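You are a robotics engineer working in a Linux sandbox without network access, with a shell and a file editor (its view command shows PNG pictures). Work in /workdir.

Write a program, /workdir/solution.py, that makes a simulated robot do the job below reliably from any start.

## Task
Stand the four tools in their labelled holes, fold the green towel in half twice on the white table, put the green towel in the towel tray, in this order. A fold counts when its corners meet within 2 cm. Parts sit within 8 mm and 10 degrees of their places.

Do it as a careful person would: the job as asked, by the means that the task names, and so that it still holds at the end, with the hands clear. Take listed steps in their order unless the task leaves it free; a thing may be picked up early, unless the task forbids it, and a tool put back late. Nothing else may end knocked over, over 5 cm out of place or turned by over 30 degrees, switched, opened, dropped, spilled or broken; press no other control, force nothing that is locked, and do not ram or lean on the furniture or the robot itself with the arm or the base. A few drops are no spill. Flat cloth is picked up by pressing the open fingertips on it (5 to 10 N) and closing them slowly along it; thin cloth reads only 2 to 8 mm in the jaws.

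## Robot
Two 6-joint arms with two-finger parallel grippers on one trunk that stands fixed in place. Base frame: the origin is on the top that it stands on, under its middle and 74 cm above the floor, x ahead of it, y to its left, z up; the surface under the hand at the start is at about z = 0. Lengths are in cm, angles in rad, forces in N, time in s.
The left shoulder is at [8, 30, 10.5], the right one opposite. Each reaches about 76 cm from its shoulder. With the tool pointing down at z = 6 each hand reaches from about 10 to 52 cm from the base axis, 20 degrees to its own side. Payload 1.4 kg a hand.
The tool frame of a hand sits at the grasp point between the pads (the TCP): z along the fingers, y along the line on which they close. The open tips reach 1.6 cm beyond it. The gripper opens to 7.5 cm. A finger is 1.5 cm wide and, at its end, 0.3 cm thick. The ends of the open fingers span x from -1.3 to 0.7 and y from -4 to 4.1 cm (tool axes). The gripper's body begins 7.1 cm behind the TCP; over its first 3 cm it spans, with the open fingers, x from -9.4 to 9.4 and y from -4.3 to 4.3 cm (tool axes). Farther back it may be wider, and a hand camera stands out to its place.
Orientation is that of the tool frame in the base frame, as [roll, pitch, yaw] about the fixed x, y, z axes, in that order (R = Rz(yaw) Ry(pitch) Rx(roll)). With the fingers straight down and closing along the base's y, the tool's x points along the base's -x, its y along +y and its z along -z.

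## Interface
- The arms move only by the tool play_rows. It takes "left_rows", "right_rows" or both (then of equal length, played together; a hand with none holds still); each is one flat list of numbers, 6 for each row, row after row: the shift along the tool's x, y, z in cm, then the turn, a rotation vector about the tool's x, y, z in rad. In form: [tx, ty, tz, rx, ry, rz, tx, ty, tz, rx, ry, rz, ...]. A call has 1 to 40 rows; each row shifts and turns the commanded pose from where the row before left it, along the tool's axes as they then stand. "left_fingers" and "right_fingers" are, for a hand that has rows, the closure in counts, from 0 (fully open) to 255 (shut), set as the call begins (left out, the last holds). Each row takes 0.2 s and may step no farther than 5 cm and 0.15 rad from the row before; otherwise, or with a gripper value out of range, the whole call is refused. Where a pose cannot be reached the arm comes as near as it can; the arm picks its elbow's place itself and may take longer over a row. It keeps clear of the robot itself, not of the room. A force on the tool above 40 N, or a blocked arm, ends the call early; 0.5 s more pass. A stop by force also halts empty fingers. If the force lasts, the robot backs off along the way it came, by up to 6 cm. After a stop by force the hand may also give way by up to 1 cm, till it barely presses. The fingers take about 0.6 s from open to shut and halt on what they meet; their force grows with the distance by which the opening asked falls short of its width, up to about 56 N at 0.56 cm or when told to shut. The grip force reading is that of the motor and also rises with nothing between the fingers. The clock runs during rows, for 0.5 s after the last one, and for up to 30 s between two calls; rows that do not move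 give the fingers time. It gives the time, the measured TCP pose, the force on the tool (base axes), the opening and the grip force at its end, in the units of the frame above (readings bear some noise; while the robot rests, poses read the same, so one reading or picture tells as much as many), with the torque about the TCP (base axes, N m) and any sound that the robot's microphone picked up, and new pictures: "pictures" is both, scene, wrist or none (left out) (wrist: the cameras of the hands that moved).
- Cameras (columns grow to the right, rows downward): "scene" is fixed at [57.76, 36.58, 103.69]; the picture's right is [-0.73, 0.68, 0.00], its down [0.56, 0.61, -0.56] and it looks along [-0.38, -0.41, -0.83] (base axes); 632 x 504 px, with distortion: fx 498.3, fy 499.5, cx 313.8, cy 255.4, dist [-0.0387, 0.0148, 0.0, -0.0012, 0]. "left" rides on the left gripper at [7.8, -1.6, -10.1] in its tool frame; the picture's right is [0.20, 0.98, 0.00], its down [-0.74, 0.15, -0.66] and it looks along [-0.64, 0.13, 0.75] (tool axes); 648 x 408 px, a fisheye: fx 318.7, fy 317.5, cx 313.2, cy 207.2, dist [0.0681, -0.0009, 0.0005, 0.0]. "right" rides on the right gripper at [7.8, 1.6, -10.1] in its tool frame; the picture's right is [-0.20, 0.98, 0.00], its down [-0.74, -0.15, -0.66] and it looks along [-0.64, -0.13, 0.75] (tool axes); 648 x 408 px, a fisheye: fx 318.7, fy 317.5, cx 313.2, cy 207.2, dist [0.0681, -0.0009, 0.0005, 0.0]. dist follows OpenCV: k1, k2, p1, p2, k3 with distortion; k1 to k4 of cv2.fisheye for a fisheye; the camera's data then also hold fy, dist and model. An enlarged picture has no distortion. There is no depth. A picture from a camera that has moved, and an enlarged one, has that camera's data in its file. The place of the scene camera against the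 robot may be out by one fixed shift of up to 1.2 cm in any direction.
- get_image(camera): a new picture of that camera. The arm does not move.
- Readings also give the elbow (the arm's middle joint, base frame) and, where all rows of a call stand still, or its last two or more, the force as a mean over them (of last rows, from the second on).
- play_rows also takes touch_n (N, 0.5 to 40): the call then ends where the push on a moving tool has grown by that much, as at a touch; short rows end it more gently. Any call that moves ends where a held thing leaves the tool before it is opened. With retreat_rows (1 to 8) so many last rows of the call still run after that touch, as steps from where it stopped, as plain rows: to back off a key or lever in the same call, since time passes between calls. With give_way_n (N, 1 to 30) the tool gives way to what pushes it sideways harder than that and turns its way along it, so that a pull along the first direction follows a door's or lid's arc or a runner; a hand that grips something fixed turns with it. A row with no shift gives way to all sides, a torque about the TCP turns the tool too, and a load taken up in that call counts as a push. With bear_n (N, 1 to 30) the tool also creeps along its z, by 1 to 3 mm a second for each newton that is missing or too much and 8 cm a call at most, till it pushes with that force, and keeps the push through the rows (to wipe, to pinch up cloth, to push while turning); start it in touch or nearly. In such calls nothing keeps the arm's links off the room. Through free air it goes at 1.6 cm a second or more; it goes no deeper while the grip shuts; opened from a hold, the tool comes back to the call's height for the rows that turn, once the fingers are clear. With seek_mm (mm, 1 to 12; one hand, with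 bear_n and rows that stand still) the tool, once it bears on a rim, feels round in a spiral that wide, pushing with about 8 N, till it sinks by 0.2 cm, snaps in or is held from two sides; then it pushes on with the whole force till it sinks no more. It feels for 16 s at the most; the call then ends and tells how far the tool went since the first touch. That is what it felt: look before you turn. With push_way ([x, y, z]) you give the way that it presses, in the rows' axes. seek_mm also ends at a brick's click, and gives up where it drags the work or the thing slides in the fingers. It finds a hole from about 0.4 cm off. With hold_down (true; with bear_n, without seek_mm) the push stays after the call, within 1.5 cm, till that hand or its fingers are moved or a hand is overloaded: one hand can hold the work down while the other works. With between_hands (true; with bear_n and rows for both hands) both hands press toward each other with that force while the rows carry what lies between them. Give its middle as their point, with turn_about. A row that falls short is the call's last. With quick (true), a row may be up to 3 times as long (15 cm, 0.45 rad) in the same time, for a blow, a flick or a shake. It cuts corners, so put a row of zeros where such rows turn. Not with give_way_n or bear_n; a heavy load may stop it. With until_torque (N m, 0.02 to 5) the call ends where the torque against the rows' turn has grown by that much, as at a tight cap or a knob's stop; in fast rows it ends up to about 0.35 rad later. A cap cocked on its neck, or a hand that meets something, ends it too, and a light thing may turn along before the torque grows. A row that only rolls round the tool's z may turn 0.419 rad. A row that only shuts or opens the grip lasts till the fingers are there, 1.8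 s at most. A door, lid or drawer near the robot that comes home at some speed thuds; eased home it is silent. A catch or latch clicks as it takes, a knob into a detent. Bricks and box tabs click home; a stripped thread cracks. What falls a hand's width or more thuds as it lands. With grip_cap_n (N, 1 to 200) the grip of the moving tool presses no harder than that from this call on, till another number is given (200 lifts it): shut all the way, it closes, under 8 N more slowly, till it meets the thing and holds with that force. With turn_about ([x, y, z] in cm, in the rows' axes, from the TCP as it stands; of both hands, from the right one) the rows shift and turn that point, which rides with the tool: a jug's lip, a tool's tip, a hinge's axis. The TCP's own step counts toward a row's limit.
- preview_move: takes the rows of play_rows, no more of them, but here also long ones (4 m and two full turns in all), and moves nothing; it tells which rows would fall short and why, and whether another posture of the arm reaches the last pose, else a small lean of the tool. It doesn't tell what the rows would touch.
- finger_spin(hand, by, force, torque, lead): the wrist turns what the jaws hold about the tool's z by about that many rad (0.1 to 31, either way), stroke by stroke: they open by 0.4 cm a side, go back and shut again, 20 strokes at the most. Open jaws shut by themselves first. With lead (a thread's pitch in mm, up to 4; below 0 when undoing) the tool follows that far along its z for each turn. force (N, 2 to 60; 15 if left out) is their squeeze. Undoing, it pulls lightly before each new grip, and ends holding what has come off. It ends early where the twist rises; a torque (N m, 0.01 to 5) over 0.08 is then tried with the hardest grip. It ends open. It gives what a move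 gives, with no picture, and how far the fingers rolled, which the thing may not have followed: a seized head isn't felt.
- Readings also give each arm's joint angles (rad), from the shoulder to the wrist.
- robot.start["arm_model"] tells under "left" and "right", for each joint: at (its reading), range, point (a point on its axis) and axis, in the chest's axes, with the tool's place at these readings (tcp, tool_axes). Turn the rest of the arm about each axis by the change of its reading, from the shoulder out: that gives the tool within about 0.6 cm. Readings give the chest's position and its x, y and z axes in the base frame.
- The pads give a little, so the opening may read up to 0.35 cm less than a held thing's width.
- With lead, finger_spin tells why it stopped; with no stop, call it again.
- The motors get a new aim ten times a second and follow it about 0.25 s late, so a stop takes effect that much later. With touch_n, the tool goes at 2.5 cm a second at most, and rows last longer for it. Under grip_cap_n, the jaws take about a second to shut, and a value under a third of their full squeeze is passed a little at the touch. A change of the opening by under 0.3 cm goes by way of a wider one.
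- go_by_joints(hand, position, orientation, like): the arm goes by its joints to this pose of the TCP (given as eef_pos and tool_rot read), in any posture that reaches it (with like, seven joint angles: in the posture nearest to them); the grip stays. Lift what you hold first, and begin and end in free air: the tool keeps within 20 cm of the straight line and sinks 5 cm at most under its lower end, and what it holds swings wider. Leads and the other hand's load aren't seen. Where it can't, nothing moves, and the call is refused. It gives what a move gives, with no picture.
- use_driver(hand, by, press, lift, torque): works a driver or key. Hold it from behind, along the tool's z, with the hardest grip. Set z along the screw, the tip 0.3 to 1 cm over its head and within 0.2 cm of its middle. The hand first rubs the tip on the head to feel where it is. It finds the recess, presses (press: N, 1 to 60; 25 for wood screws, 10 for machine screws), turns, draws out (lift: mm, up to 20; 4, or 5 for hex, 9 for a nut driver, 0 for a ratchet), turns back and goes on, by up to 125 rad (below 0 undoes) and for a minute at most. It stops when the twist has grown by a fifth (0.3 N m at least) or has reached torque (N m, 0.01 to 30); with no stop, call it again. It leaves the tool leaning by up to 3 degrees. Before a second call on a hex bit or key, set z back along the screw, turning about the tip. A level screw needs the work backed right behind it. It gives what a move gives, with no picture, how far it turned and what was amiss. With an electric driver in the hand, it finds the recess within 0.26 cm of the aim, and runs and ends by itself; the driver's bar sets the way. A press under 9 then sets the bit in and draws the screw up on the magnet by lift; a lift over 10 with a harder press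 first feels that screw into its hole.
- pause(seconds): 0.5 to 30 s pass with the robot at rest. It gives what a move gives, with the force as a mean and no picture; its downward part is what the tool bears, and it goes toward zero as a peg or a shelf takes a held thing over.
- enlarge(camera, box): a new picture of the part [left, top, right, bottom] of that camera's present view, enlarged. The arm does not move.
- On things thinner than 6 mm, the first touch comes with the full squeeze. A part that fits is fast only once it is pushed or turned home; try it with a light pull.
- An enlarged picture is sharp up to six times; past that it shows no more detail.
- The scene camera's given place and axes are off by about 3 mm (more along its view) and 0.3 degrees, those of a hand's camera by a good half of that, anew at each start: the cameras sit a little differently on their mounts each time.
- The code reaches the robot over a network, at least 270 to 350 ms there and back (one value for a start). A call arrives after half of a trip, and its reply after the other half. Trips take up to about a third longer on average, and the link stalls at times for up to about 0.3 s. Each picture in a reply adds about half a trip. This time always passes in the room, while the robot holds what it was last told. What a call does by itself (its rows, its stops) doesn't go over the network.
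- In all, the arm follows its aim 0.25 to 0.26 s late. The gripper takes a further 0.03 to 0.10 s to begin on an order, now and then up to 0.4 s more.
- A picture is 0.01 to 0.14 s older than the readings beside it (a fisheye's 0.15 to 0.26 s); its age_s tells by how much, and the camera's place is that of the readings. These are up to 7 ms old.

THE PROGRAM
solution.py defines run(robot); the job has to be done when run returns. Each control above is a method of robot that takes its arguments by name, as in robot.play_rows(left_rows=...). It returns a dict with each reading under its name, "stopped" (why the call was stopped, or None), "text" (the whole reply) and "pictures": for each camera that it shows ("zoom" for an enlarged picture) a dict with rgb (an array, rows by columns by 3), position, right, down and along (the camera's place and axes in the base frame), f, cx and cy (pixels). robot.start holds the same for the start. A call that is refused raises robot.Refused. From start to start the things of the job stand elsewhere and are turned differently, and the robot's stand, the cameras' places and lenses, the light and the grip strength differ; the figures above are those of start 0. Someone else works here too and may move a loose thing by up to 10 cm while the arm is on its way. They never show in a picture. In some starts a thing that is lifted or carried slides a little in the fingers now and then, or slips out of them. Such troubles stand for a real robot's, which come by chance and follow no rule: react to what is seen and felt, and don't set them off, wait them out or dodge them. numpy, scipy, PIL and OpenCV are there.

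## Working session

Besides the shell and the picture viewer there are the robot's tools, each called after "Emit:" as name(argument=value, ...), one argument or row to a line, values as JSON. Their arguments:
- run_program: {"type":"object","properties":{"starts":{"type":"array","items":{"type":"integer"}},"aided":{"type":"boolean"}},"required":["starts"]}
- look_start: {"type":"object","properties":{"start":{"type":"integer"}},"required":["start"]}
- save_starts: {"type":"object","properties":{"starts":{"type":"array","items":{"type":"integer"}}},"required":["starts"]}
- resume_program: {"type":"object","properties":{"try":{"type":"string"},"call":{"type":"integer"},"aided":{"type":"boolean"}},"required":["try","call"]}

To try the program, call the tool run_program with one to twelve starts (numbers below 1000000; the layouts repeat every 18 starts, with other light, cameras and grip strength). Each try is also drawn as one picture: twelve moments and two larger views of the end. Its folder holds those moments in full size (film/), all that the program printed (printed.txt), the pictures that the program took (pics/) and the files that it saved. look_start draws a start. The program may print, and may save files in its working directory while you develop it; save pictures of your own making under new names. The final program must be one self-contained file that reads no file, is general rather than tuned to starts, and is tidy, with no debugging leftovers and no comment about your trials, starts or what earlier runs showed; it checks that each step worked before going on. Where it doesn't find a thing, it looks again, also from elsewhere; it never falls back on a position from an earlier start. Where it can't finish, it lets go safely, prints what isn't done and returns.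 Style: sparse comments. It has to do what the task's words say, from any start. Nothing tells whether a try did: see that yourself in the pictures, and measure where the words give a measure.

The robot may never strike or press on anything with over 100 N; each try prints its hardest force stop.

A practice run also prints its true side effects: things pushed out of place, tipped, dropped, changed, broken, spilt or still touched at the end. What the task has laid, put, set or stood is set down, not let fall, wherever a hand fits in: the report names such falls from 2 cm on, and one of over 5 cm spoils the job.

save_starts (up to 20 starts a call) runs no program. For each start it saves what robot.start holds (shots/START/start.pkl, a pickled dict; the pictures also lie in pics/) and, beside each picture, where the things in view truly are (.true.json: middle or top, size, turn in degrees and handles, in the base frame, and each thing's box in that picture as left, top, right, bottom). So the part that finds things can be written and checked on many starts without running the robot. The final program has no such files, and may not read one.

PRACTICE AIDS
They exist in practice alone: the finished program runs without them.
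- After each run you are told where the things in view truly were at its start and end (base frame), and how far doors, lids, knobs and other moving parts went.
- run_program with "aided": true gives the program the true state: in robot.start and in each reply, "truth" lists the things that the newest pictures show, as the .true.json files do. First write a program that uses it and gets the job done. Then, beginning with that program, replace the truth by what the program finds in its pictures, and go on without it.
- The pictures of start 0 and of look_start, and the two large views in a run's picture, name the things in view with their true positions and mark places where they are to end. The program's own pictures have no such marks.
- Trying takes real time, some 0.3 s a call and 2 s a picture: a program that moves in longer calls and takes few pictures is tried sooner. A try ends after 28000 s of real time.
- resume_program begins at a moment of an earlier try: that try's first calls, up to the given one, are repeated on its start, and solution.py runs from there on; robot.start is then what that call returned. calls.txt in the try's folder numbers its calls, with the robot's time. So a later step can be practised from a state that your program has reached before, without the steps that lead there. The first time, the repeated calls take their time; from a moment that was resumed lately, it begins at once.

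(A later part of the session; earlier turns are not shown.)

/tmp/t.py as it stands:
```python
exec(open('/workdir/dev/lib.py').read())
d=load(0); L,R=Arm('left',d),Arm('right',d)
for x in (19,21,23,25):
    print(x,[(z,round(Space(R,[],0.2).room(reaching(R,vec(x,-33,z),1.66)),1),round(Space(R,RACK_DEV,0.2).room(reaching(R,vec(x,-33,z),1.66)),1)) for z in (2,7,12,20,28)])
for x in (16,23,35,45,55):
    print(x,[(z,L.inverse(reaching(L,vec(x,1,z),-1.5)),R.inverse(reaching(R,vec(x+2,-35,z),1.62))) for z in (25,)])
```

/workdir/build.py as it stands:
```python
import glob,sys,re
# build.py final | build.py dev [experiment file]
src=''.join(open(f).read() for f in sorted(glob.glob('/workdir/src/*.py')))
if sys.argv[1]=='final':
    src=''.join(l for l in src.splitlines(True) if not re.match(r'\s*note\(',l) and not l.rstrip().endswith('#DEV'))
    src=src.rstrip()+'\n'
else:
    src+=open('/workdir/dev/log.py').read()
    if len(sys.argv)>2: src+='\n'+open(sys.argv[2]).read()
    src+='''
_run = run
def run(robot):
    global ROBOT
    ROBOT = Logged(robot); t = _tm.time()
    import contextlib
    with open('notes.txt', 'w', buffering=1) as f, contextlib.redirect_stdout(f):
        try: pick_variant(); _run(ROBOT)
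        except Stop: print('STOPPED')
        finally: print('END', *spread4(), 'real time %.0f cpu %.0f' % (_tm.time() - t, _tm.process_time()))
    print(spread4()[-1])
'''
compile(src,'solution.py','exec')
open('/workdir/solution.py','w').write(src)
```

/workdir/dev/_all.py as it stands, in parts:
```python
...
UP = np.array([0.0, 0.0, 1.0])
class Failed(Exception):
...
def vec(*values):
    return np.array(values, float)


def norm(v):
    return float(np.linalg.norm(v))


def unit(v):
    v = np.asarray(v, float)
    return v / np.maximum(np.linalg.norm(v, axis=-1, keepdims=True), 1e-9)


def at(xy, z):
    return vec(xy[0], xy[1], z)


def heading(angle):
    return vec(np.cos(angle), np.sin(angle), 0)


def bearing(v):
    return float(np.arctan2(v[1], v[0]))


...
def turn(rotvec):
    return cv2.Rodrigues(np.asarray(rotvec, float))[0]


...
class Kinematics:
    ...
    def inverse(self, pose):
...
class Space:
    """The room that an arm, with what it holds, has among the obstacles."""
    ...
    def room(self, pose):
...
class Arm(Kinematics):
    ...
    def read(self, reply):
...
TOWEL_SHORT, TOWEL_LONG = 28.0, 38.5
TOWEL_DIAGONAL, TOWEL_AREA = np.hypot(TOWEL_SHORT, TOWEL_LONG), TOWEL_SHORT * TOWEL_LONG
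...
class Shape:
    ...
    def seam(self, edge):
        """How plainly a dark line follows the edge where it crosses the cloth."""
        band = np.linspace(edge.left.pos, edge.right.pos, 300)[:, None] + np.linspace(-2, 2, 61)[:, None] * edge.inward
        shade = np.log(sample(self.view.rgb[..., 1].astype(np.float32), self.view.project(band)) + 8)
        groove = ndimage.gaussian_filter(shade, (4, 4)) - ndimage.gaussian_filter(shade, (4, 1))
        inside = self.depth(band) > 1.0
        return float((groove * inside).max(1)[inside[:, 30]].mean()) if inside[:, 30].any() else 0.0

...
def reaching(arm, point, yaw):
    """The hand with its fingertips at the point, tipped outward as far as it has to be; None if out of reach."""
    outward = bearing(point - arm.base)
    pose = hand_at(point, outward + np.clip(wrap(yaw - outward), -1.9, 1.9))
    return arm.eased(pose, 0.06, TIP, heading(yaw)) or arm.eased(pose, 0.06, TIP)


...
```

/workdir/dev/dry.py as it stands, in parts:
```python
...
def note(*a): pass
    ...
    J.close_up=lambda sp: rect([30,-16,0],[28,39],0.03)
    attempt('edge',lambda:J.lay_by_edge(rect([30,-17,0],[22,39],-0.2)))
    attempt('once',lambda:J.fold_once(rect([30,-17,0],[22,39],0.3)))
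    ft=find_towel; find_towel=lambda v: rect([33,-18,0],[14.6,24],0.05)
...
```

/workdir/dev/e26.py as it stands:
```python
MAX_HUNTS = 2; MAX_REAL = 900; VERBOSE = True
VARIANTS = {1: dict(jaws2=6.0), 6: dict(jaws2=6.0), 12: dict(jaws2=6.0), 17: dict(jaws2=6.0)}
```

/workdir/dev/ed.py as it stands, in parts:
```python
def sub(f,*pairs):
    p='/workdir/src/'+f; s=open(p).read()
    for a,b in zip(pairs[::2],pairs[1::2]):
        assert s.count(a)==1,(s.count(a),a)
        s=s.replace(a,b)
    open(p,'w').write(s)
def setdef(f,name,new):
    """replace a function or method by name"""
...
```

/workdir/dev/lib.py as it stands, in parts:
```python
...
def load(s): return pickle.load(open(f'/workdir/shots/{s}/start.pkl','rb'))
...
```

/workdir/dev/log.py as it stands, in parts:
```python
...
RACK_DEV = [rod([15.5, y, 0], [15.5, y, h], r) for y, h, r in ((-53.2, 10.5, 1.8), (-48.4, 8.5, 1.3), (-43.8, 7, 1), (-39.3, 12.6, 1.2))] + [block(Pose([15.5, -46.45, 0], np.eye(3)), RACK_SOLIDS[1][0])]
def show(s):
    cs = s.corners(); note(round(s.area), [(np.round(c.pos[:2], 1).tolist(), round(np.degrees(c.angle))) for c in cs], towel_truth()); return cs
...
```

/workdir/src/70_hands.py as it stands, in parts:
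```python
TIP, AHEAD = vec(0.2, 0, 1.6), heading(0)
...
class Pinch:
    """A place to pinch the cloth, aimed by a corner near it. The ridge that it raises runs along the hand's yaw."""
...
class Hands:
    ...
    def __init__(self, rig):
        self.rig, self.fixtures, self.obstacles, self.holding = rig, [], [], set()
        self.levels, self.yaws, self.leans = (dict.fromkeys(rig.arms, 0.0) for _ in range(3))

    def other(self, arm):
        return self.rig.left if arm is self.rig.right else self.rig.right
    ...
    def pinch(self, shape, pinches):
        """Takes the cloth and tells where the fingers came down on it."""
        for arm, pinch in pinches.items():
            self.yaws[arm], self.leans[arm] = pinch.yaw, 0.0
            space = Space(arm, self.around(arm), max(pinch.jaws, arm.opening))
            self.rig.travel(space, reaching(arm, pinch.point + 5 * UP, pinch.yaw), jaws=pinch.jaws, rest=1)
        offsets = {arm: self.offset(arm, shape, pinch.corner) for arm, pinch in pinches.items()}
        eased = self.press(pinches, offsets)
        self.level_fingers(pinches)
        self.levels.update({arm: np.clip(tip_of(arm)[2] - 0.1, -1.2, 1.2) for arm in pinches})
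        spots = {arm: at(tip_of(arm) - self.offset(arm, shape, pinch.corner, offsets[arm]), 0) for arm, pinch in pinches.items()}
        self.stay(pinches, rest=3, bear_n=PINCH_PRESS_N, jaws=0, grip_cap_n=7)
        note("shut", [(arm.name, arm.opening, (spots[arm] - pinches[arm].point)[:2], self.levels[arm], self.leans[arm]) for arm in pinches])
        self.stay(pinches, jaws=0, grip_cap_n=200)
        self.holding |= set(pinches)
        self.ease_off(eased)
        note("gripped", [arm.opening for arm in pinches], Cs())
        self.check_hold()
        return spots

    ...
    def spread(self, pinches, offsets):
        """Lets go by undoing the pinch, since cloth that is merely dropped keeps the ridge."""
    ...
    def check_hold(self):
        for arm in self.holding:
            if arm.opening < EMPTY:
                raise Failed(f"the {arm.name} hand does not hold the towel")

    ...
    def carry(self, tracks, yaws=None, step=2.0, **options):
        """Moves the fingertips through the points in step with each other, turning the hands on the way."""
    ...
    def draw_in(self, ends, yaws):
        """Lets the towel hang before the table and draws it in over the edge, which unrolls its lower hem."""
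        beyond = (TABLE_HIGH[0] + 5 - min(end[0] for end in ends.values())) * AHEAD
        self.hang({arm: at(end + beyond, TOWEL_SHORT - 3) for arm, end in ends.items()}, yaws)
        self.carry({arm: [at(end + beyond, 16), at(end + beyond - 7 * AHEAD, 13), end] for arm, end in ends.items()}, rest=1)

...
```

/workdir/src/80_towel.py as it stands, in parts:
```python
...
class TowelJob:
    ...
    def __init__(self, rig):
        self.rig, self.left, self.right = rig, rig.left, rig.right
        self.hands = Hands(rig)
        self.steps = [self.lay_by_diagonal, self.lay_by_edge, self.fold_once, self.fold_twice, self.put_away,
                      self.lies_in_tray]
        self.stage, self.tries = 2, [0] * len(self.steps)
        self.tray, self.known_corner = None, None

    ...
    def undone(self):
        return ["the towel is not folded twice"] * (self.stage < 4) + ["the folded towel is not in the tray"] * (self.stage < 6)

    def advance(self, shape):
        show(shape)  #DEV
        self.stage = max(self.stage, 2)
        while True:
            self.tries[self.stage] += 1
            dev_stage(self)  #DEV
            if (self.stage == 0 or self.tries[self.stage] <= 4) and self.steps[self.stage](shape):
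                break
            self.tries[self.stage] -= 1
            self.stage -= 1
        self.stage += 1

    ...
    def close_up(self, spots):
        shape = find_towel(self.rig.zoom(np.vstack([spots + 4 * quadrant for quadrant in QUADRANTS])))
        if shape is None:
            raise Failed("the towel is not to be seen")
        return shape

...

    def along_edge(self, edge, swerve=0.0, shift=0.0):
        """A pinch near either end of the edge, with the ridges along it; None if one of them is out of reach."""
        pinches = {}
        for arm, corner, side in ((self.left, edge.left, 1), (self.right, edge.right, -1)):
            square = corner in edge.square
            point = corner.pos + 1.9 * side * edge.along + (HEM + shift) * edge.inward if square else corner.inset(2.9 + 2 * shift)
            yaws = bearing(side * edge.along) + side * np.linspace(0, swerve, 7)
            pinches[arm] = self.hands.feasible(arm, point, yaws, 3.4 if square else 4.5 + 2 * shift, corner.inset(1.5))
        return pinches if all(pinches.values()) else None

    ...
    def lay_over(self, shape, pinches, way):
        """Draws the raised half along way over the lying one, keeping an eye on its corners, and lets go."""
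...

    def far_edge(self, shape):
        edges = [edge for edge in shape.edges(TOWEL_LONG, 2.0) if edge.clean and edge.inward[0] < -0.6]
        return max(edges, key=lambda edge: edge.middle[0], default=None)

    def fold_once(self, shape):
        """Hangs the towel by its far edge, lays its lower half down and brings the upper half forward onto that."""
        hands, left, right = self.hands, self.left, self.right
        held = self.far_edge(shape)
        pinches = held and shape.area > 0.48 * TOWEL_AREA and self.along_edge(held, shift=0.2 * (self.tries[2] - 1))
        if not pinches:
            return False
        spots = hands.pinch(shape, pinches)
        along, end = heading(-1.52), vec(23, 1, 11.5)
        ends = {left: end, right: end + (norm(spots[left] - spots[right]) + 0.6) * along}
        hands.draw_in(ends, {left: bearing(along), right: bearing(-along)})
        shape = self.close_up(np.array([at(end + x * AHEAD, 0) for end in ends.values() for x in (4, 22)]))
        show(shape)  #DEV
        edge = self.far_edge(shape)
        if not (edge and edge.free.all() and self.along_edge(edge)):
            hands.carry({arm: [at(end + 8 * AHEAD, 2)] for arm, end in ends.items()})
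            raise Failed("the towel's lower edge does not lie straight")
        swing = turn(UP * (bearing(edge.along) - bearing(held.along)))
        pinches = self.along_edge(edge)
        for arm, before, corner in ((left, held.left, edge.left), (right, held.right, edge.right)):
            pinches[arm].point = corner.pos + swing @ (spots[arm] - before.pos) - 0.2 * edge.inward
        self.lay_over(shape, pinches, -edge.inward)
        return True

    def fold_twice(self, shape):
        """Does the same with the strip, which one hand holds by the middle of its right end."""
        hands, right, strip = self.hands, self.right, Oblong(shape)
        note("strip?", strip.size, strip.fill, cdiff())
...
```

```bash
cd /workdir && sed -i "1a exec(open('/workdir/dev/log.py').read())" /tmp/t.py && python3 /tmp/t.py
```

```text
Traceback (most recent call last):
  File "/tmp/t.py", line 5, in <module>
    print(x,[(z,round(Space(R,[],0.2).room(reaching(R,vec(x,-33,z),1.66)),1),round(Space(R,RACK_DEV,0.2).room(reaching(R,vec(x,-33,z),1.66)),1)) for z in (2,7,12,20,28)])
                      ~~~~~~~~~~~~~~~~~~~~^^^^^^^^^^^^^^^^^^^^^^^^^^^^^^^
  File "/workdir/dev/_all.py", line 479, in room
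    if arm.margin(pose) < 0:
       ~~~~~~~~~~^^^^^^
  File "/workdir/dev/_all.py", line 293, in margin
    q = self.inverse(pose)
  File "/workdir/dev/_all.py", line 278, in inverse
    wrist = pose.pos - pose.rot @ self.WRIST_TO_TCP - self.base
            ^^^^^^^^
AttributeError: 'NoneType' object has no attribute 'pos'
```

```bash
cd /workdir && cat > /tmp/t.py <<'E'
exec(open('/workdir/dev/lib.py').read())
exec(open('/workdir/dev/log.py').read())
d=load(0); L,R=Arm('left',d),Arm('right',d)
def rm(p): return None if p is None else (round(Space(R,RACK_DEV,0.2).room(p),1))
for y in (-29,-33,-36):
  for x in (17,19,21,23):
    print(y,x,[rm(reaching(R,vec(x,y,z),1.66)) for z in (2,7,12,20,24,28,30)])
for x in (16,23,35,45,55):
    print(x,[(z,L.inverse(reaching(L,vec(x,1,z),-1.5)),R.inverse(reaching(R,vec(x+4,-35,z),1.62))) for z in (25,)])
E
python3 /tmp/t.py
```

```text
-29 17 [-0.8, 3.2, 5.9, None, None, None, None]
-29 19 [0.4, 4.3, 7.0, 1.9, 1.6, None, None]
-29 21 [2.1, 5.2, 6.9, 5.6, 7.5, 3.0, 2.9]
-29 23 [3.9, 6.4, 6.8, 7.0, 6.4, 6.7, 7.6]
-33 17 [-1.5, 2.8, 0.5, None, None, None, None]
-33 19 [0.7, 4.4, 5.0, 0.0, -0.6, None, None]
-33 21 [2.2, 5.3, 6.4, 2.3, 1.7, 1.5, 1.6]
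-33 23 [4.0, 6.2, 6.4, 4.7, 3.8, 3.2, 3.1]
-36 17 [0.6, 1.9, 1.9, -1.5, None, None, None]
-36 19 [1.0, 2.2, 2.9, 0.5, 0.1, 0.3, None]
-36 21 [2.4, 3.2, 4.5, 3.1, 2.9, 2.0, 1.8]
-36 23 [3.5, 4.4, 6.1, 5.8, 4.5, 4.4, 4.6]
16 [(25, array([-1.36,  0.02, -0.32,  1.45, -0.17,  0.17]), array([-0.33, -0.97,  0.37,  1.47, -0.23, -1.8 ]))]
23 [(25, array([-1.21,  0.15, -0.44,  1.47, -0.22,  0.34]), array([-0.05, -0.55,  0.18,  1.46, -0.03, -1.66]))]
35 [(25, array([-0.96,  0.37, -0.69,  1.43, -0.26,  0.6 ]), array([-0.02, -0.04, -0.21,  1.43, -0.02, -1.64]))]
45 [(25, array([-0.83,  0.44, -0.65,  1.12, -0.34,  0.79]), array([-0.02,  0.34, -0.63,  1.45, -0.02, -1.63]))]
55 [(25, array([-0.72,  0.57, -0.69,  0.8 , -0.39,  0.97]), array([-0.02,  0.49, -0.72,  1.13, -0.03, -1.63]))]
```

```bash
cd /workdir && cat > /tmp/e.py <<'E'
exec(open('/workdir/dev/ed.py').read())
setdef('80_towel.py','lay_by_edge','')
setdef('80_towel.py','far_edge','''
    def far_edge(self, shape, shift=0.0):
        """The long edge on the far side that is best to grip. Of two flaps, the upper one shows its edge throughout."""
        edges = [edge for edge in shape.edges(TOWEL_LONG, 4.5) if edge.inward[0] < -0.5
                 and (edge.left in edge.square and edge.free[:6].all() or edge.right in edge.square and edge.free[-6:].all())]
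        note("flaps", [(e.left.pos[:2], e.right.pos[:2], len(e.square), round(shape.seam(e), 4), round(unit(shape.view.pos - e.middle) @ e.inward, 2)) for e in edges])
        edges.sort(reverse=True, key=lambda edge: 2.0 * edge.clean + 1.0 * edge.free.all() + shape.seam(edge)
                   + 0.01 * unit(shape.view.pos - edge.middle) @ edge.inward)
        return next((edge for edge in edges if self.along_edge(edge, shift)), None)
''')
sub('80_towel.py','def along_edge(self, edge, swerve=0.0, shift=0.0):','def along_edge(self, edge, shift=0.0):',
'side * np.linspace(0, swerve, 7)','side * np.linspace(0, 0.1 if square else 0.6, 7)',
'''[self.lay_by_diagonal, self.lay_by_edge, self.fold_once, self.fold_twice, self.put_away,
                      self.lies_in_tray]''','[self.lay_by_diagonal, self.fold_once, self.fold_twice, self.put_away, self.lies_in_tray]',
'self.stage, self.tries = 2,','self.stage, self.tries = 0,','        self.stage = max(self.stage, 2)\n','        self.stage = max(self.stage, 1)\n',
'(self.stage < 4)','(self.stage < 3)','(self.stage < 6)','(self.stage < 5)','self.tries[self.stage] <= 4','self.tries[self.stage] <= 5')
setdef('80_towel.py','fold_once','''
    def fold_once(self, shape):
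        """Hangs the towel by its far edge, lays its lower half down and brings the upper half forward onto that."""
        hands, left, right, shift = self.hands, self.left, self.right, 0.3 * self.hands.misses
        held = shape.area > 0.46 * TOWEL_AREA and self.far_edge(shape, shift)
        if not held:
            return False
        pinches = self.along_edge(held, shift)
        spots = hands.pinch(shape, pinches)
        along, end = heading(-1.52), vec(23, 1, 11.5)
        ends = {left: end, right: end + (norm(spots[left] - spots[right]) + 0.6) * along}
        hands.draw_in(ends, {left: bearing(along), right: bearing(-along)})
        shape = self.close_up(np.array([at(end + x * AHEAD, 0) for end in ends.values() for x in (4, 22)]))
        show(shape)  #DEV
        edge = self.far_edge(shape)
        if not (held.clean and edge and edge.clean and edge.free.all()):
            hands.carry({arm: [at(end + 5 * AHEAD, 5), at(end + 10 * AHEAD, 2.4)] for arm, end in ends.items()})
            hands.spread({arm: Pinch(at(end + 10 * AHEAD, 0), hands.yaws[arm], pinches[arm].jaws, None)
                          for arm, end in ends.items()}, dict.fromkeys(ends, 0.0))
            raise Failed("the towel's corners do not lie flat yet")
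        swing = turn(UP * (bearing(edge.along) - bearing(held.along)))
        pinches = self.along_edge(edge)
        for arm, before, corner in ((left, held.left, edge.left), (right, held.right, edge.right)):
            pinches[arm].point = corner.pos + swing @ (spots[arm] - before.pos) - 0.2 * edge.inward
        self.lay_over(shape, pinches, -edge.inward)
        return True
''')
sub('70_hands.py','''        self.check_hold()
        return spots''','''        self.misses = (self.misses + 1) % 4
        self.check_hold()
        self.misses = 0
        return spots''','''        self.levels, self.yaws, self.leans = (dict.fromkeys(rig.arms, 0.0) for _ in range(3))
''','''        self.levels, self.yaws, self.leans = (dict.fromkeys(rig.arms, 0.0) for _ in range(3))
        self.misses = 0
''')
E
python3 /tmp/e.py && sed -i "/attempt('edge'/d" dev/dry.py && python3 dev/dry.py 0 9 14 15 16 17 && python3 build.py dev dev/e26.py
```

```text
0 diag True 0.06 290 | 0 diag True 0.04 290 | 0 diag True 0.01 290 | 0 diag True 0.06 307 | 0 once True -0.03 267 | 0 twice True 0.06 116 | 0 put True 0.06 125 | 
9 once True -0.03 274 | 9 twice True 0.06 116 | 9 put True 0.06 130 | 
14 once True -0.03 273 | 14 twice True 0.06 113 | 14 put True 0.06 122 | 
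15 once True -0.03 263 | 15 twice True 0.06 114 | 15 put True 0.06 131 | 
16 once True -0.03 273 | 16 twice True 0.06 114 | 16 put True 0.06 124 | 
17 once True -0.03 261 | 17 twice True 0.06 114 | 17 put True 0.06 125 | 
```

Emit:
run_program(
  starts=[18,19,20,23,24,28,29,30,32,35],
  aided=true,
)

```text
start 18: the program ran to its end; ended at 314 s after 145 calls; force stops 0; side effects: none; picture: runs/050_start18/film.png
truly, at the start (base frame, cm): plate cleaner bottle middle [26.2, -31.0, 5.8], turned 92.0 degrees; bed glue tube middle [40.9, -28.5, 4.6], turned 108.0 degrees; nozzle needle tube middle [36.2, -41.9, 3.7], turned 69.0 degrees; nozzle brush middle [39.9, -46.7, 1.0], turned -95.0 degrees; green towel middle [26.6, -9.2, 1.6], its own corners [[21.3, -13.7, 0.1], [30.3, -19.5, 1.0], [28.5, 3.7, 0.1], [23.9, 1.1, 0.1]], 24% lying open; white table top [15.5, -14.0, 0.0], turned -90.0 degrees; tray top [28.4, 19.9, 0.4], turned 96.0 degrees; towel tray middle [28.4, 19.9, 1.3], turned 96.0 degrees; red motor plug middle [35.3, 43.8, 0.6], turned -180.0 degrees; blue motor plug middle [40.0, 48.8, 0.6], turned -180.0 degrees; green motor plug middle [25.9, 44.8, 0.6], turned -180.0 degrees; yellow motor plug middle [30.6, 49.8, 0.6], turned -180.0 degrees
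truly, at the end (base frame, cm): plate cleaner bottle middle [15.6, -53.4, 6.2], turned 22.0 degrees; bed glue tube middle [15.5, -48.4, 5.0], turned 38.0 degrees; nozzle needle tube middle [15.5, -43.8, 4.1], turned 18.0 degrees; nozzle brush middle [15.6, -39.3, 6.9], turned -16.0 degrees; green towel middle [26.9, -16.2, 1.4], its own corners [[44.5, -18.3, 0.5], [27.7, -38.3, 1.0], [22.1, -3.5, 0.3], [21.2, 2.6, 2.6]], 44% lying open; white table top [15.5, -14.0, 0.0], turned -90.0 degrees; tray top [28.4, 19.9, 0.4], turned 96.0 degrees; towel tray middle [28.4, 19.9, 1.3], turned 96.0 degrees; green motor plug middle [25.9, 44.8, 0.6], turned -180.0 degrees; red motor plug middle [35.3, 43.8, 0.6], turned -180.0 degrees; wiring chart middle [-3.4, 66.0, 13.3], turned 90.0 degrees
max 41.4 41.4

start 19: the program ran to its end; ended at 533 s after 250 calls; force stops 0; side effects: none; picture: runs/050_start19/film.png
truly, at the start (base frame, cm): plate cleaner bottle middle [26.2, -37.7, 5.8], turned 55.0 degrees; bed glue tube middle [36.1, -43.5, 4.6], turned 63.0 degrees; nozzle needle tube middle [34.8, -34.1, 3.7], turned 107.0 degrees; nozzle brush middle [30.2, -56.7, 1.0], turned -65.0 degrees; green towel middle [26.6, -9.2, 1.6], its own corners [[21.3, -13.7, 0.1], [30.3, -19.5, 1.0], [28.5, 3.7, 0.1], [23.9, 1.1, 0.1]], 24% lying open; white table top [15.5, -14.0, 0.0], turned -90.0 degrees; tray top [28.8, 22.7, 0.4], turned 92.0 degrees; towel tray middle [28.8, 22.7, 1.3], turned 92.0 degrees; red motor plug middle [35.3, 43.8, 0.6], turned -180.0 degrees; blue motor plug middle [40.0, 48.8, 0.6], turned -180.0 degrees; green motor plug middle [25.9, 44.8, 0.6], turned -180.0 degrees; yellow motor plug middle [30.6, 49.8,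 0.6], turned -180.0 degrees
truly, at the end (base frame, cm): plate cleaner bottle middle [15.5, -53.3, 6.2], turned 8.0 degrees; bed glue tube middle [15.6, -48.4, 5.0], turned 23.0 degrees; nozzle needle tube middle [15.5, -43.9, 4.1], turned 47.0 degrees; nozzle brush middle [15.6, -39.4, 6.9], turned -20.0 degrees; green towel middle [32.1, 22.4, 0.9], its own corners [[24.9, 16.1, 0.6], [22.4, 19.4, 0.5], [24.8, 13.8, 0.5], [22.0, 14.6, 1.1]], 29% lying open; white table top [15.5, -14.0, 0.0], turned -90.0 degrees; tray top [28.8, 22.7, 0.4], turned 92.0 degrees; towel tray middle [28.8, 22.7, 1.3], turned 92.0 degrees; green motor plug middle [25.9, 44.8, 0.6], turned -180.0 degrees; red motor plug middle [35.3, 43.8, 0.6], turned -180.0 degrees; yellow motor plug middle [30.6, 49.8, 0.6], turned -180.0 degrees; blue motor plug middle [40.0, 48.8, 0.6], turned -180.0 degrees; wiring chart middle [-3.4, 66.0, 13.3], turned 90.0 degrees
max 6.1 6.1

start 20: the program ran to its end; ended at 652 s after 307 calls; force stops 0; side effects: none; picture: runs/050_start20/film.png
truly, at the start (base frame, cm): plate cleaner bottle middle [38.6, -26.3, 5.8], turned 109.0 degrees; bed glue tube middle [33.1, -35.1, 4.6], turned 111.0 degrees; nozzle needle tube middle [38.6, -40.3, 3.7], turned 83.0 degrees; nozzle brush middle [32.1, -53.7, 1.0], turned -82.0 degrees; green towel middle [26.6, -9.2, 1.6], its own corners [[21.3, -13.7, 0.1], [30.3, -19.5, 1.0], [28.5, 3.7, 0.1], [23.9, 1.1, 0.1]], 24% lying open; white table top [15.5, -14.0, 0.0], turned -90.0 degrees; tray top [31.0, 21.3, 0.4], turned 87.0 degrees; towel tray middle [31.0, 21.3, 1.3], turned 87.0 degrees; red motor plug middle [35.3, 43.8, 0.6], turned -180.0 degrees; blue motor plug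 middle [40.0, 48.8, 0.6], turned -180.0 degrees; green motor plug middle [25.9, 44.8, 0.6], turned -180.0 degrees; yellow motor plug middle [30.6, 49.8, 0.6], turned -180.0 degrees
truly, at the end (base frame, cm): plate cleaner bottle middle [15.6, -53.4, 6.2], turned 40.0 degrees; bed glue tube middle [15.5, -48.4, 5.0], turned 61.0 degrees; nozzle needle tube middle [15.5, -44.0, 4.1], turned 34.0 degrees; nozzle brush middle [15.7, -39.3, 6.9], turned -19.0 degrees; green towel middle [30.8, -18.4, 0.9], its own corners [[35.1, 3.9, 0.1], [40.8, -8.7, 0.1], [22.6, -32.6, 0.1], [34.4, -35.2, 0.1]], 43% lying open; white table top [15.5, -14.0, 0.0], turned -90.0 degrees; tray top [31.0, 21.3, 0.4], turned 87.0 degrees; towel tray middle [31.0, 21.3, 1.3], turned 87.0 degrees; green motor plug middle [25.9, 44.8, 0.6], turned -180.0 degrees; red motor plug middle [35.3, 43.8, 0.6], turned -180.0 degrees; yellow motor plug middle [30.6, 49.8, 0.6], turned -180.0 degrees; blue motor plug middle [40.0, 48.8, 0.6], turned -180.0 degrees; wiring chart middle [-3.4, 66.0, 13.3], turned 90.0 degrees
max 39.1 39.1

start 23: the program ran to its end; ended at 622 s after 302 calls; force stops 0; side effects: none; picture: runs/050_start23/film.png
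truly, at the start (base frame, cm): plate cleaner bottle middle [28.3, -34.4, 5.8], turned 105.0 degrees; bed glue tube middle [26.8, -28.8, 4.6], turned 83.0 degrees; nozzle needle tube middle [25.1, -40.9, 3.7], turned 64.0 degrees; nozzle brush middle [40.3, -41.1, 1.0], turned -110.0 degrees; green towel middle [26.6, -9.2, 1.6], its own corners [[21.3, -13.7, 0.1], [30.3, -19.5, 1.0], [28.5, 3.7, 0.1], [23.9, 1.1, 0.1]], 24% lying open; tray top [32.7, 21.3, 0.4], turned 97.0 degrees; towel tray middle [32.7, 21.3, 1.3], turned 97.0 degrees; red motor plug middle [35.3, 43.8, 0.6], turned -180.0 degrees; blue motor plug middle [40.0, 48.8, 0.6], turned -180.0 degrees; green motor plug middle [25.9, 44.8, 0.6], turned -180.0 degrees; yellow motor plug middle [30.6, 49.8, 0.6], turned -180.0 degrees
truly, at the end (base frame, cm): plate cleaner bottle middle [15.6, -53.3, 6.2], turned 46.0 degrees; bed glue tube middle [15.5, -48.3, 5.0], turned -28.0 degrees; nozzle needle tube middle [15.6, -43.9, 4.1], turned 32.0 degrees; nozzle brush middle [15.7, -39.4, 6.9], turned -19.0 degrees; green towel middle [32.8, -20.7, 1.5], its own corners [[35.7, -17.0, 0.1], [38.2, -30.0, 0.1], [38.6, -20.1, 2.0], [37.0, -22.1, 2.1]], 19% lying open; white table top [15.5, -14.0, 0.0], turned -90.0 degrees; tray top [32.7, 21.3, 0.4], turned 97.0 degrees; towel tray middle [32.7, 21.3, 1.3], turned 97.0 degrees; green motor plug middle [25.9, 44.8, 0.6], turned -180.0 degrees; red motor plug middle [35.3, 43.8, 0.6], turned -180.0 degrees; yellow motor plug middle [30.6, 49.8, 0.6], turned -180.0 degrees; blue motor plug middle [40.0, 48.8, 0.6], turned -180.0 degrees; wiring chart middle [-3.4, 66.0, 13.3], turned 90.0 degrees
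max 13.2 13.2

start 24: the program crashed; ended at 494 s after 244 calls; force stops 0; side effects: none; picture: runs/050_start24/film.png
truly, at the start (base frame, cm): plate cleaner bottle middle [28.0, -38.0, 5.8], turned 69.0 degrees; bed glue tube middle [23.9, -26.7, 4.6], turned 115.0 degrees; nozzle needle tube middle [29.0, -44.7, 3.7], turned 59.0 degrees; nozzle brush middle [36.1, -51.3, 1.0], turned -88.0 degrees; green towel middle [26.6, -9.2, 1.6], its own corners [[21.3, -13.7, 0.1], [30.3, -19.5, 1.0], [28.5, 3.7, 0.1], [23.9, 1.1, 0.1]], 24% lying open; white table top [15.5, -14.0, 0.0], turned -90.0 degrees; tray top [32.5, 20.6, 0.4], turned 94.0 degrees; towel tray middle [32.5, 20.6, 1.3], turned 94.0 degrees; red motor plug middle [35.3, 43.8, 0.6], turned -180.0 degrees; blue motor plug middle [40.0, 48.8, 0.6], turned -180.0 degrees; green motor plug middle [25.9, 44.8, 0.6], turned -180.0 degrees; yellow motor plug middle [30.6, 49.8, 0.6], turned -180.0 degrees
truly, at the end (base frame, cm): plate cleaner bottle middle [15.5, -53.2, 6.2], turned 13.0 degrees; bed glue tube middle [15.4, -48.4, 5.0], turned 46.0 degrees; nozzle needle tube middle [15.5, -43.8, 4.1], turned 28.0 degrees; nozzle brush middle [15.5, -39.3, 6.9], turned -18.0 degrees; green towel middle [35.4, -29.0, 1.4], its own corners [[37.4, -27.8, 0.1], [36.3, -26.6, 0.6], [36.4, -39.2, 0.1], [35.0, -36.5, 0.3]], 19% lying open; white table top [15.5, -14.0, 0.0], turned -90.0 degrees; tray top [32.5, 20.6, 0.4], turned 94.0 degrees; towel tray middle [32.5, 20.6, 1.3], turned 94.0 degrees; green motor plug middle [25.9, 44.8, 0.6], turned -180.0 degrees; red motor plug middle [35.3, 43.8, 0.6], turned -180.0 degrees; yellow motor plug middle [30.6, 49.8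, 0.6], turned -180.0 degrees; blue motor plug middle [40.0, 48.8, 0.6], turned -180.0 degrees; wiring chart middle [-3.4, 66.0, 13.3], turned 90.0 degrees
Traceback (most recent call last):
  File "solution.py", line 1979, in run
    try: pick_variant(); _run(ROBOT)
                         ~~~~^^^^^^^
  File "solution.py", line 1871, in run
    towel.run(tools.obstacles())
    ~~~~~~~~~^^^^^^^^^^^^^^^^^^^
  File "solution.py", line 1656, in run
    self.advance(self.survey())
    ~~~~~~~~~~~~^^^^^^^^^^^^^^^
  File "solution.py", line 1672, in advance
    if (self.stage == 0 or self.tries[self.stage] <= 5) and self.steps[self.stage](shape):
                                                            ~~~~~~~~~~~~~~~~~~~~~~^^^^^^^
  File "solution.py", line 1837, in put_away
    hands.scoop(left, shape, point, -outward)
    ~~~~~~~~~~~^^^^^^^^^^^^^^^^^^^^^^^^^^^^^^
  File "solution.py", line 1507, in scoop
    self.rig.travel(Space(arm, self.around(arm), max(jaws, arm.opening)), aim.moved(2 * UP - 3 * way), jaws=jaws, rest=1)
    ~~~~~~~~~~~~~~~^^^^^^^^^^^^^^^^^^^^^^^^^^^^^^^^^^^^^^^^^^^^^^^^^^^^^^^^^^^^^^^^^^^^^^^^^^^^^^^^^^^^^^^^^^^^^^^^^^^^^^
  File "solution.py", line 584, in travel
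    reply = self.go(space.arm, *space.route(goal), **options)
                                ~~~~~~~~~~~^^^^^^
  File "solution.py", line 504, in route
    middle = (arm.inverse(rise[up]) + arm.inverse(fall[down])) / 2
              ~~~~~~~~~~~~~~~~~~~~~~^~~~~~~~~~~~~~~~~~~~~~~~~
TypeError: unsupported operand type(s) for +: 'float' and 'NoneType'

start 28: the program ran to its end; ended at 658 s after 307 calls; force stops 0; side effects: none; picture: runs/050_start28/film.png
truly, at the start (base frame, cm): plate cleaner bottle middle [37.9, -27.9, 5.8], turned 121.0 degrees; bed glue tube middle [37.0, -39.8, 4.6], turned 82.0 degrees; nozzle needle tube middle [33.6, -35.2, 3.7], turned 78.0 degrees; nozzle brush middle [28.9, -53.0, 1.0], turned -109.0 degrees; green towel middle [26.6, -9.2, 1.6], its own corners [[21.3, -13.7, 0.1], [30.3, -19.5, 1.0], [28.5, 3.7, 0.1], [23.9, 1.1, 0.1]], 24% lying open; tray top [31.5, 18.1, 0.4], turned 83.0 degrees; towel tray middle [31.5, 18.1, 1.3], turned 83.0 degrees; red motor plug middle [35.3, 43.8, 0.6], turned -180.0 degrees; blue motor plug middle [40.0, 48.8, 0.6], turned -180.0 degrees; green motor plug middle [25.9, 44.8, 0.6], turned -180.0 degrees; yellow motor plug middle [30.6, 49.8, 0.6], turned -180.0 degrees
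truly, at the end (base frame, cm): plate cleaner bottle middle [15.5, -53.4, 6.2], turned 49.0 degrees; bed glue tube middle [15.4, -48.5, 5.0], turned 32.0 degrees; nozzle needle tube middle [15.5, -44.0, 4.1], turned 32.0 degrees; nozzle brush middle [15.2, -39.6, 6.9], turned -20.0 degrees; green towel middle [29.3, -18.5, 2.4], its own corners [[32.1, -18.1, 0.1], [32.9, -27.0, 0.3], [25.6, -13.7, 0.1], [31.2, -16.1, 2.2]], 17% lying open; white table top [15.5, -14.0, 0.0], turned -90.0 degrees; tray top [31.5, 18.1, 0.4], turned 83.0 degrees; green motor plug middle [25.9, 44.8, 0.6], turned -180.0 degrees; towel tray middle [31.5, 18.1, 1.3], turned 83.0 degrees; red motor plug middle [35.3, 43.8, 0.6], turned -180.0 degrees; yellow motor plug middle [30.6, 49.8, 0.6], turned -180.0 degrees; blue motor plug middle [40.0, 48.8, 0.6], turned -180.0 degrees; wiring chart middle [-3.4, 66.0, 13.3], turned 90.0 degrees
max 15.2 15.2

start 29: the program ran to its end; ended at 525 s after 255 calls; force stops 0; side effects: none; picture: runs/050_start29/film.png
truly, at the start (base frame, cm): plate cleaner bottle middle [26.9, -33.2, 5.8], turned 92.0 degrees; bed glue tube middle [44.4, -32.7, 4.6], turned 79.0 degrees; nozzle needle tube middle [27.9, -41.3, 3.7], turned 116.0 degrees; nozzle brush middle [40.1, -43.4, 1.0], turned -89.0 degrees; green towel middle [26.6, -9.2, 1.6], its own corners [[21.3, -13.7, 0.1], [30.3, -19.5, 1.0], [28.5, 3.7, 0.1], [23.9, 1.1, 0.1]], 24% lying open; white table top [15.5, -14.0, 0.0], turned -90.0 degrees; tray top [27.2, 22.0, 0.4], turned 96.0 degrees; towel tray middle [27.2, 22.0, 1.3], turned 96.0 degrees; red motor plug middle [35.3, 43.8, 0.6], turned -180.0 degrees; blue motor plug middle [40.0, 48.8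, 0.6], turned -180.0 degrees; green motor plug middle [25.9, 44.8, 0.6], turned -180.0 degrees; yellow motor plug middle [30.6, 49.8, 0.6], turned -180.0 degrees
truly, at the end (base frame, cm): plate cleaner bottle middle [15.6, -53.4, 6.2], turned 32.0 degrees; bed glue tube middle [15.6, -48.3, 5.0], turned 18.0 degrees; nozzle needle tube middle [15.6, -43.8, 4.1], turned 76.0 degrees; nozzle brush middle [15.6, -39.4, 6.9], turned -17.0 degrees; green towel middle [29.1, 25.7, 1.7], its own corners [[17.8, 22.3, 1.0], [18.8, 25.2, 0.5], [29.5, 17.1, 0.5], [28.9, 28.7, 1.0]], 25% lying open; white table top [15.5, -14.0, 0.0], turned -90.0 degrees; tray top [27.2, 22.0, 0.4], turned 96.0 degrees; towel tray middle [27.2, 22.0, 1.3], turned 96.0 degrees; green motor plug middle [25.9, 44.8, 0.6], turned -180.0 degrees; red motor plug middle [35.3, 43.8, 0.6], turned -180.0 degrees; yellow motor plug middle [30.6, 49.8, 0.6], turned -180.0 degrees; blue motor plug middle [40.0, 48.8, 0.6], turned -180.0 degrees; wiring chart middle [-3.4, 66.0, 13.3], turned 90.0 degrees
max 13.4 13.4

start 30: the program ran to its end; ended at 320 s after 150 calls; force stops 0; side effects: none; picture: runs/050_start30/film.png
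truly, at the start (base frame, cm): plate cleaner bottle middle [34.2, -33.8, 5.8], turned 108.0 degrees; bed glue tube middle [27.8, -39.8, 4.6], turned 67.0 degrees; nozzle needle tube middle [25.1, -47.4, 3.7], turned 95.0 degrees; nozzle brush middle [38.8, -44.0, 1.0], turned -125.0 degrees; green towel middle [26.6, -9.2, 1.6], its own corners [[21.3, -13.7, 0.1], [30.3, -19.5, 1.0], [28.5, 3.7, 0.1], [23.9, 1.1, 0.1]], 24% lying open; white table top [15.5, -14.0, 0.0], turned -90.0 degrees; tray top [29.1, 18.9, 0.4], turned 104.0 degrees; red motor plug middle [35.3, 43.8, 0.6], turned -180.0 degrees; towel tray middle [29.1, 18.9, 1.3], turned 104.0 degrees; blue motor plug middle [40.0, 48.8, 0.6], turned -180.0 degrees; green motor plug middle [25.9, 44.8, 0.6], turned -180.0 degrees; yellow motor plug middle [30.6, 49.8, 0.6], turned -180.0 degrees
truly, at the end (base frame, cm): plate cleaner bottle middle [15.6, -53.2, 6.2], turned 48.0 degrees; bed glue tube middle [15.5, -48.4, 5.0], turned 27.0 degrees; nozzle needle tube middle [15.5, -44.0, 4.1], turned 65.0 degrees; nozzle brush middle [15.5, -39.2, 6.9], turned -21.0 degrees; green towel middle [26.3, -18.6, 1.2], its own corners [[32.6, -24.9, 0.1], [29.7, -41.4, 1.9], [26.5, -4.6, 0.1], [14.5, -0.7, 1.3]], 48% lying open; white table top [15.5, -14.0, 0.0], turned -90.0 degrees; tray top [29.1, 18.9, 0.4], turned 104.0 degrees; towel tray middle [29.1, 18.9, 1.3], turned 104.0 degrees; green motor plug middle [25.9, 44.8, 0.6], turned -180.0 degrees; red motor plug middle [35.3, 43.8, 0.6], turned -180.0 degrees; yellow motor plug middle [30.6, 49.8, 0.6], turned -180.0 degrees; blue motor plug middle [40.0, 48.8, 0.6], turned -180.0 degrees; wiring chart middle [-3.4, 66.0, 13.3], turned 90.0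 degrees
max 43.4 43.4

start 32: the program ran to its end; ended at 679 s after 328 calls; force stops 0; side effects: none; picture: runs/050_start32/film.png
truly, at the start (base frame, cm): plate cleaner bottle middle [37.1, -25.9, 5.8], turned 52.0 degrees; bed glue tube middle [30.2, -39.2, 4.6], turned 114.0 degrees; nozzle needle tube middle [27.2, -45.1, 3.7], turned 86.0 degrees; nozzle brush middle [29.5, -51.6, 1.0], turned -87.0 degrees; green towel middle [26.6, -9.2, 1.6], its own corners [[21.3, -13.7, 0.1], [30.3, -19.5, 1.0], [28.5, 3.7, 0.1], [23.9, 1.1, 0.1]], 24% lying open; white table top [15.5, -14.0, 0.0], turned -90.0 degrees; tray top [32.7, 19.7, 0.4], turned 108.0 degrees; towel tray middle [32.7, 19.7, 1.3], turned 108.0 degrees; red motor plug middle [35.3, 43.8, 0.6], turned -180.0 degrees; blue motor plug middle [40.0, 48.8, 0.6], turned -180.0 degrees; green motor plug middle [25.9, 44.8, 0.6], turned -180.0 degrees; yellow motor plug middle [30.6, 49.8, 0.6], turned -180.0 degrees
truly, at the end (base frame, cm): plate cleaner bottle middle [15.5, -53.3, 6.2], turned -29.0 degrees; bed glue tube middle [15.5, -48.5, 5.0], turned 75.0 degrees; nozzle needle tube middle [15.4, -43.8, 4.1], turned 57.0 degrees; nozzle brush middle [15.6, -39.3, 6.9], turned -19.0 degrees; green towel middle [40.7, -20.3, 1.3], its own corners [[35.9, -18.7, 0.1], [40.1, -19.6, 0.1], [45.9, -28.4, 0.1], [43.5, -31.3, 0.1]], 19% lying open; white table top [15.5, -14.0, 0.0], turned -90.0 degrees; tray top [32.7, 19.7, 0.4], turned 108.0 degrees; towel tray middle [32.7, 19.7, 1.3], turned 108.0 degrees; green motor plug middle [25.9, 44.8, 0.6], turned -180.0 degrees; red motor plug middle [35.3, 43.8, 0.6], turned -180.0 degrees; yellow motor plug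 middle [30.6, 49.8, 0.6], turned -180.0 degrees; blue motor plug middle [40.0, 48.8, 0.6], turned -180.0 degrees; wiring chart middle [-3.4, 66.0, 13.3], turned 90.0 degrees
max 14.7 14.7

start 35: the program ran to its end; ended at 496 s after 236 calls; force stops 0; side effects: none; picture: runs/050_start35/film.png
truly, at the start (base frame, cm): plate cleaner bottle middle [31.2, -25.8, 5.8], turned 72.0 degrees; bed glue tube middle [25.0, -35.5, 4.6], turned 62.0 degrees; nozzle needle tube middle [30.0, -38.6, 3.7], turned 63.0 degrees; nozzle brush middle [27.7, -53.5, 1.0], turned -52.0 degrees; green towel middle [26.6, -9.2, 1.6], its own corners [[21.3, -13.7, 0.1], [30.3, -19.5, 1.0], [28.5, 3.7, 0.1], [23.9, 1.1, 0.1]], 24% lying open; white table top [15.5, -14.0, 0.0], turned -90.0 degrees; tray top [27.1, 19.1, 0.4], turned 98.0 degrees; red motor plug middle [35.3, 43.8, 0.6], turned -180.0 degrees; towel tray middle [27.1, 19.1, 1.3], turned 98.0 degrees; blue motor plug middle [40.0, 48.8, 0.6], turned -180.0 degrees; green motor plug middle [25.9, 44.8, 0.6], turned -180.0 degrees; yellow motor plug middle [30.6, 49.8, 0.6], turned -180.0 degrees
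truly, at the end (base frame, cm): plate cleaner bottle middle [15.6, -53.2, 6.2], turned -9.0 degrees; bed glue tube middle [15.6, -48.3, 5.0], turned 12.0 degrees; nozzle needle tube middle [15.5, -43.9, 4.1], turned 12.0 degrees; nozzle brush middle [15.5, -39.2, 6.9], turned -19.0 degrees; green towel middle [29.3, -18.7, 2.2], its own corners [[31.7, -24.2, 0.1], [39.7, -12.4, 0.1], [24.4, -14.9, 0.1], [25.6, -12.9, 0.1]], 24% lying open; white table top [15.5, -14.0, 0.0], turned -90.0 degrees; tray top [27.1, 19.1, 0.4], turned 98.0 degrees; towel tray middle [27.1, 19.1, 1.3], turned 98.0 degrees; green motor plug middle [25.9, 44.8, 0.6], turned -180.0 degrees; red motor plug middle [35.3, 43.8, 0.6], turned -180.0 degrees; yellow motor plug middle [30.6, 49.8, 0.6], turned -180.0 degrees; wiring chart middle [-3.4, 66.0, 13.3], turned 90.0 degrees
max 15.5 15.5
```

```bash
cd /workdir; python3 dev/sm.py 50
```

```text
18: @86 DIAGONAL g.2 c113:0.16 span117:40.8 @127 DIAGONAL g.0 <the right hand does not hold the towel> @145 DIAGONAL max 41.4 41.4 real time 304 cpu 17
19: @105 DIAGONAL g.2 c132:0.18 span136:42.7 @146 FOLD_ONCE g.29,.23 @189 FOLD_TWICE g.42 @226 PUT_AWAY g.33 @250 LIES_IN_TRAY max 6.1 6.1 real time 753 cpu 25
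20: @99 DIAGONAL g.14 c126:0.12 span130:43.7 @140 DIAGONAL g.29 c167:0.18 span171:39.1 @181 FOLD_ONCE g.22,.41 <the towel's corners do not lie flat yet> @224 FOLD_ONCE g.22,.38 <the towel's corners do not lie flat yet> @265 FOLD_ONCE g.25,.47 <the towel's corners do not lie flat yet> @307 FOLD_ONCE max 39.1 39.1 real time 943 cpu 26
23: <the brush is not in the fingers> @108 DIAGONAL g.16 c141:0.00 c155:0.00 c174:0.00 <the towel's lowest corner was not caught> @184 DIAGONAL g.31 c211:0.26 span215:39.6 @225 FOLD_ONCE g.2,.2 @269 FOLD_TWICE g.36 @302 DIAGONAL max 13.2 13.2 real time 826 cpu 27
24: @91 DIAGONAL g.2 c115:0.17 span119:45.5 @129 DIAGONAL g.28 c152:0.13 span156:48.2 @166 FOLD_ONCE g.19,.19 @212 FOLD_TWICE g.36 @244 PUT_AWAY max 12.6 12.6 real time 659 cpu 23
28: @98 DIAGONAL g.12 c120:0.17 span124:46.3 @134 FOLD_ONCE g.2,.22 <the towel's corners do not lie flat yet> @170 FOLD_ONCE g.23,.01 <the right hand does not hold the towel> @193 FOLD_ONCE g.25,.24 @235 FOLD_TWICE g.44 @271 DIAGONAL g.22 <the towel's lowest corner is not to be made ou> @307 FOLD_ONCE max 15.2 15.2 real time 912 cpu 28
29: @87 DIAGONAL g.16 c113:0.19 span117:45.4 @127 FOLD_ONCE g.28,.01 <the right hand does not hold the towel> @152 FOLD_ONCE g.25,.22 @198 FOLD_TWICE g.41 @231 PUT_AWAY g.40 @255 LIES_IN_TRAY max 13.4 13.4 real time 762 cpu 25
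30: @83 DIAGONAL g.14 c102:0.00 c116:0.11 span120:44.0 @130 DIAGONAL g.0 <the right hand does not hold the towel> @150 DIAGONAL max 43.4 43.4 real time 364 cpu 17
32: @100 DIAGONAL g.19 c131:0.18 span135:41.1 @145 FOLD_ONCE g.01,.34 <the left hand does not hold the towel> @167 FOLD_ONCE g.14,.32 <the towel's corners do not lie flat yet> @206 DIAGONAL g.25 c237:0.24 span241:37.1 @251 FOLD_ONCE g.25,.19 @295 FOLD_TWICE g.31 @328 PUT_AWAY max 14.7 14.7 real time 963 cpu 30
35: @102 DIAGONAL g.21 c130:0.19 span134:44.2 @144 FOLD_ONCE g.23,.18 @187 FOLD_TWICE g.34 @218 DIAGONAL g.19 <the right hand does not hold the towel> @236 DIAGONAL max 15.5 15.5 real time 668 cpu 24
```

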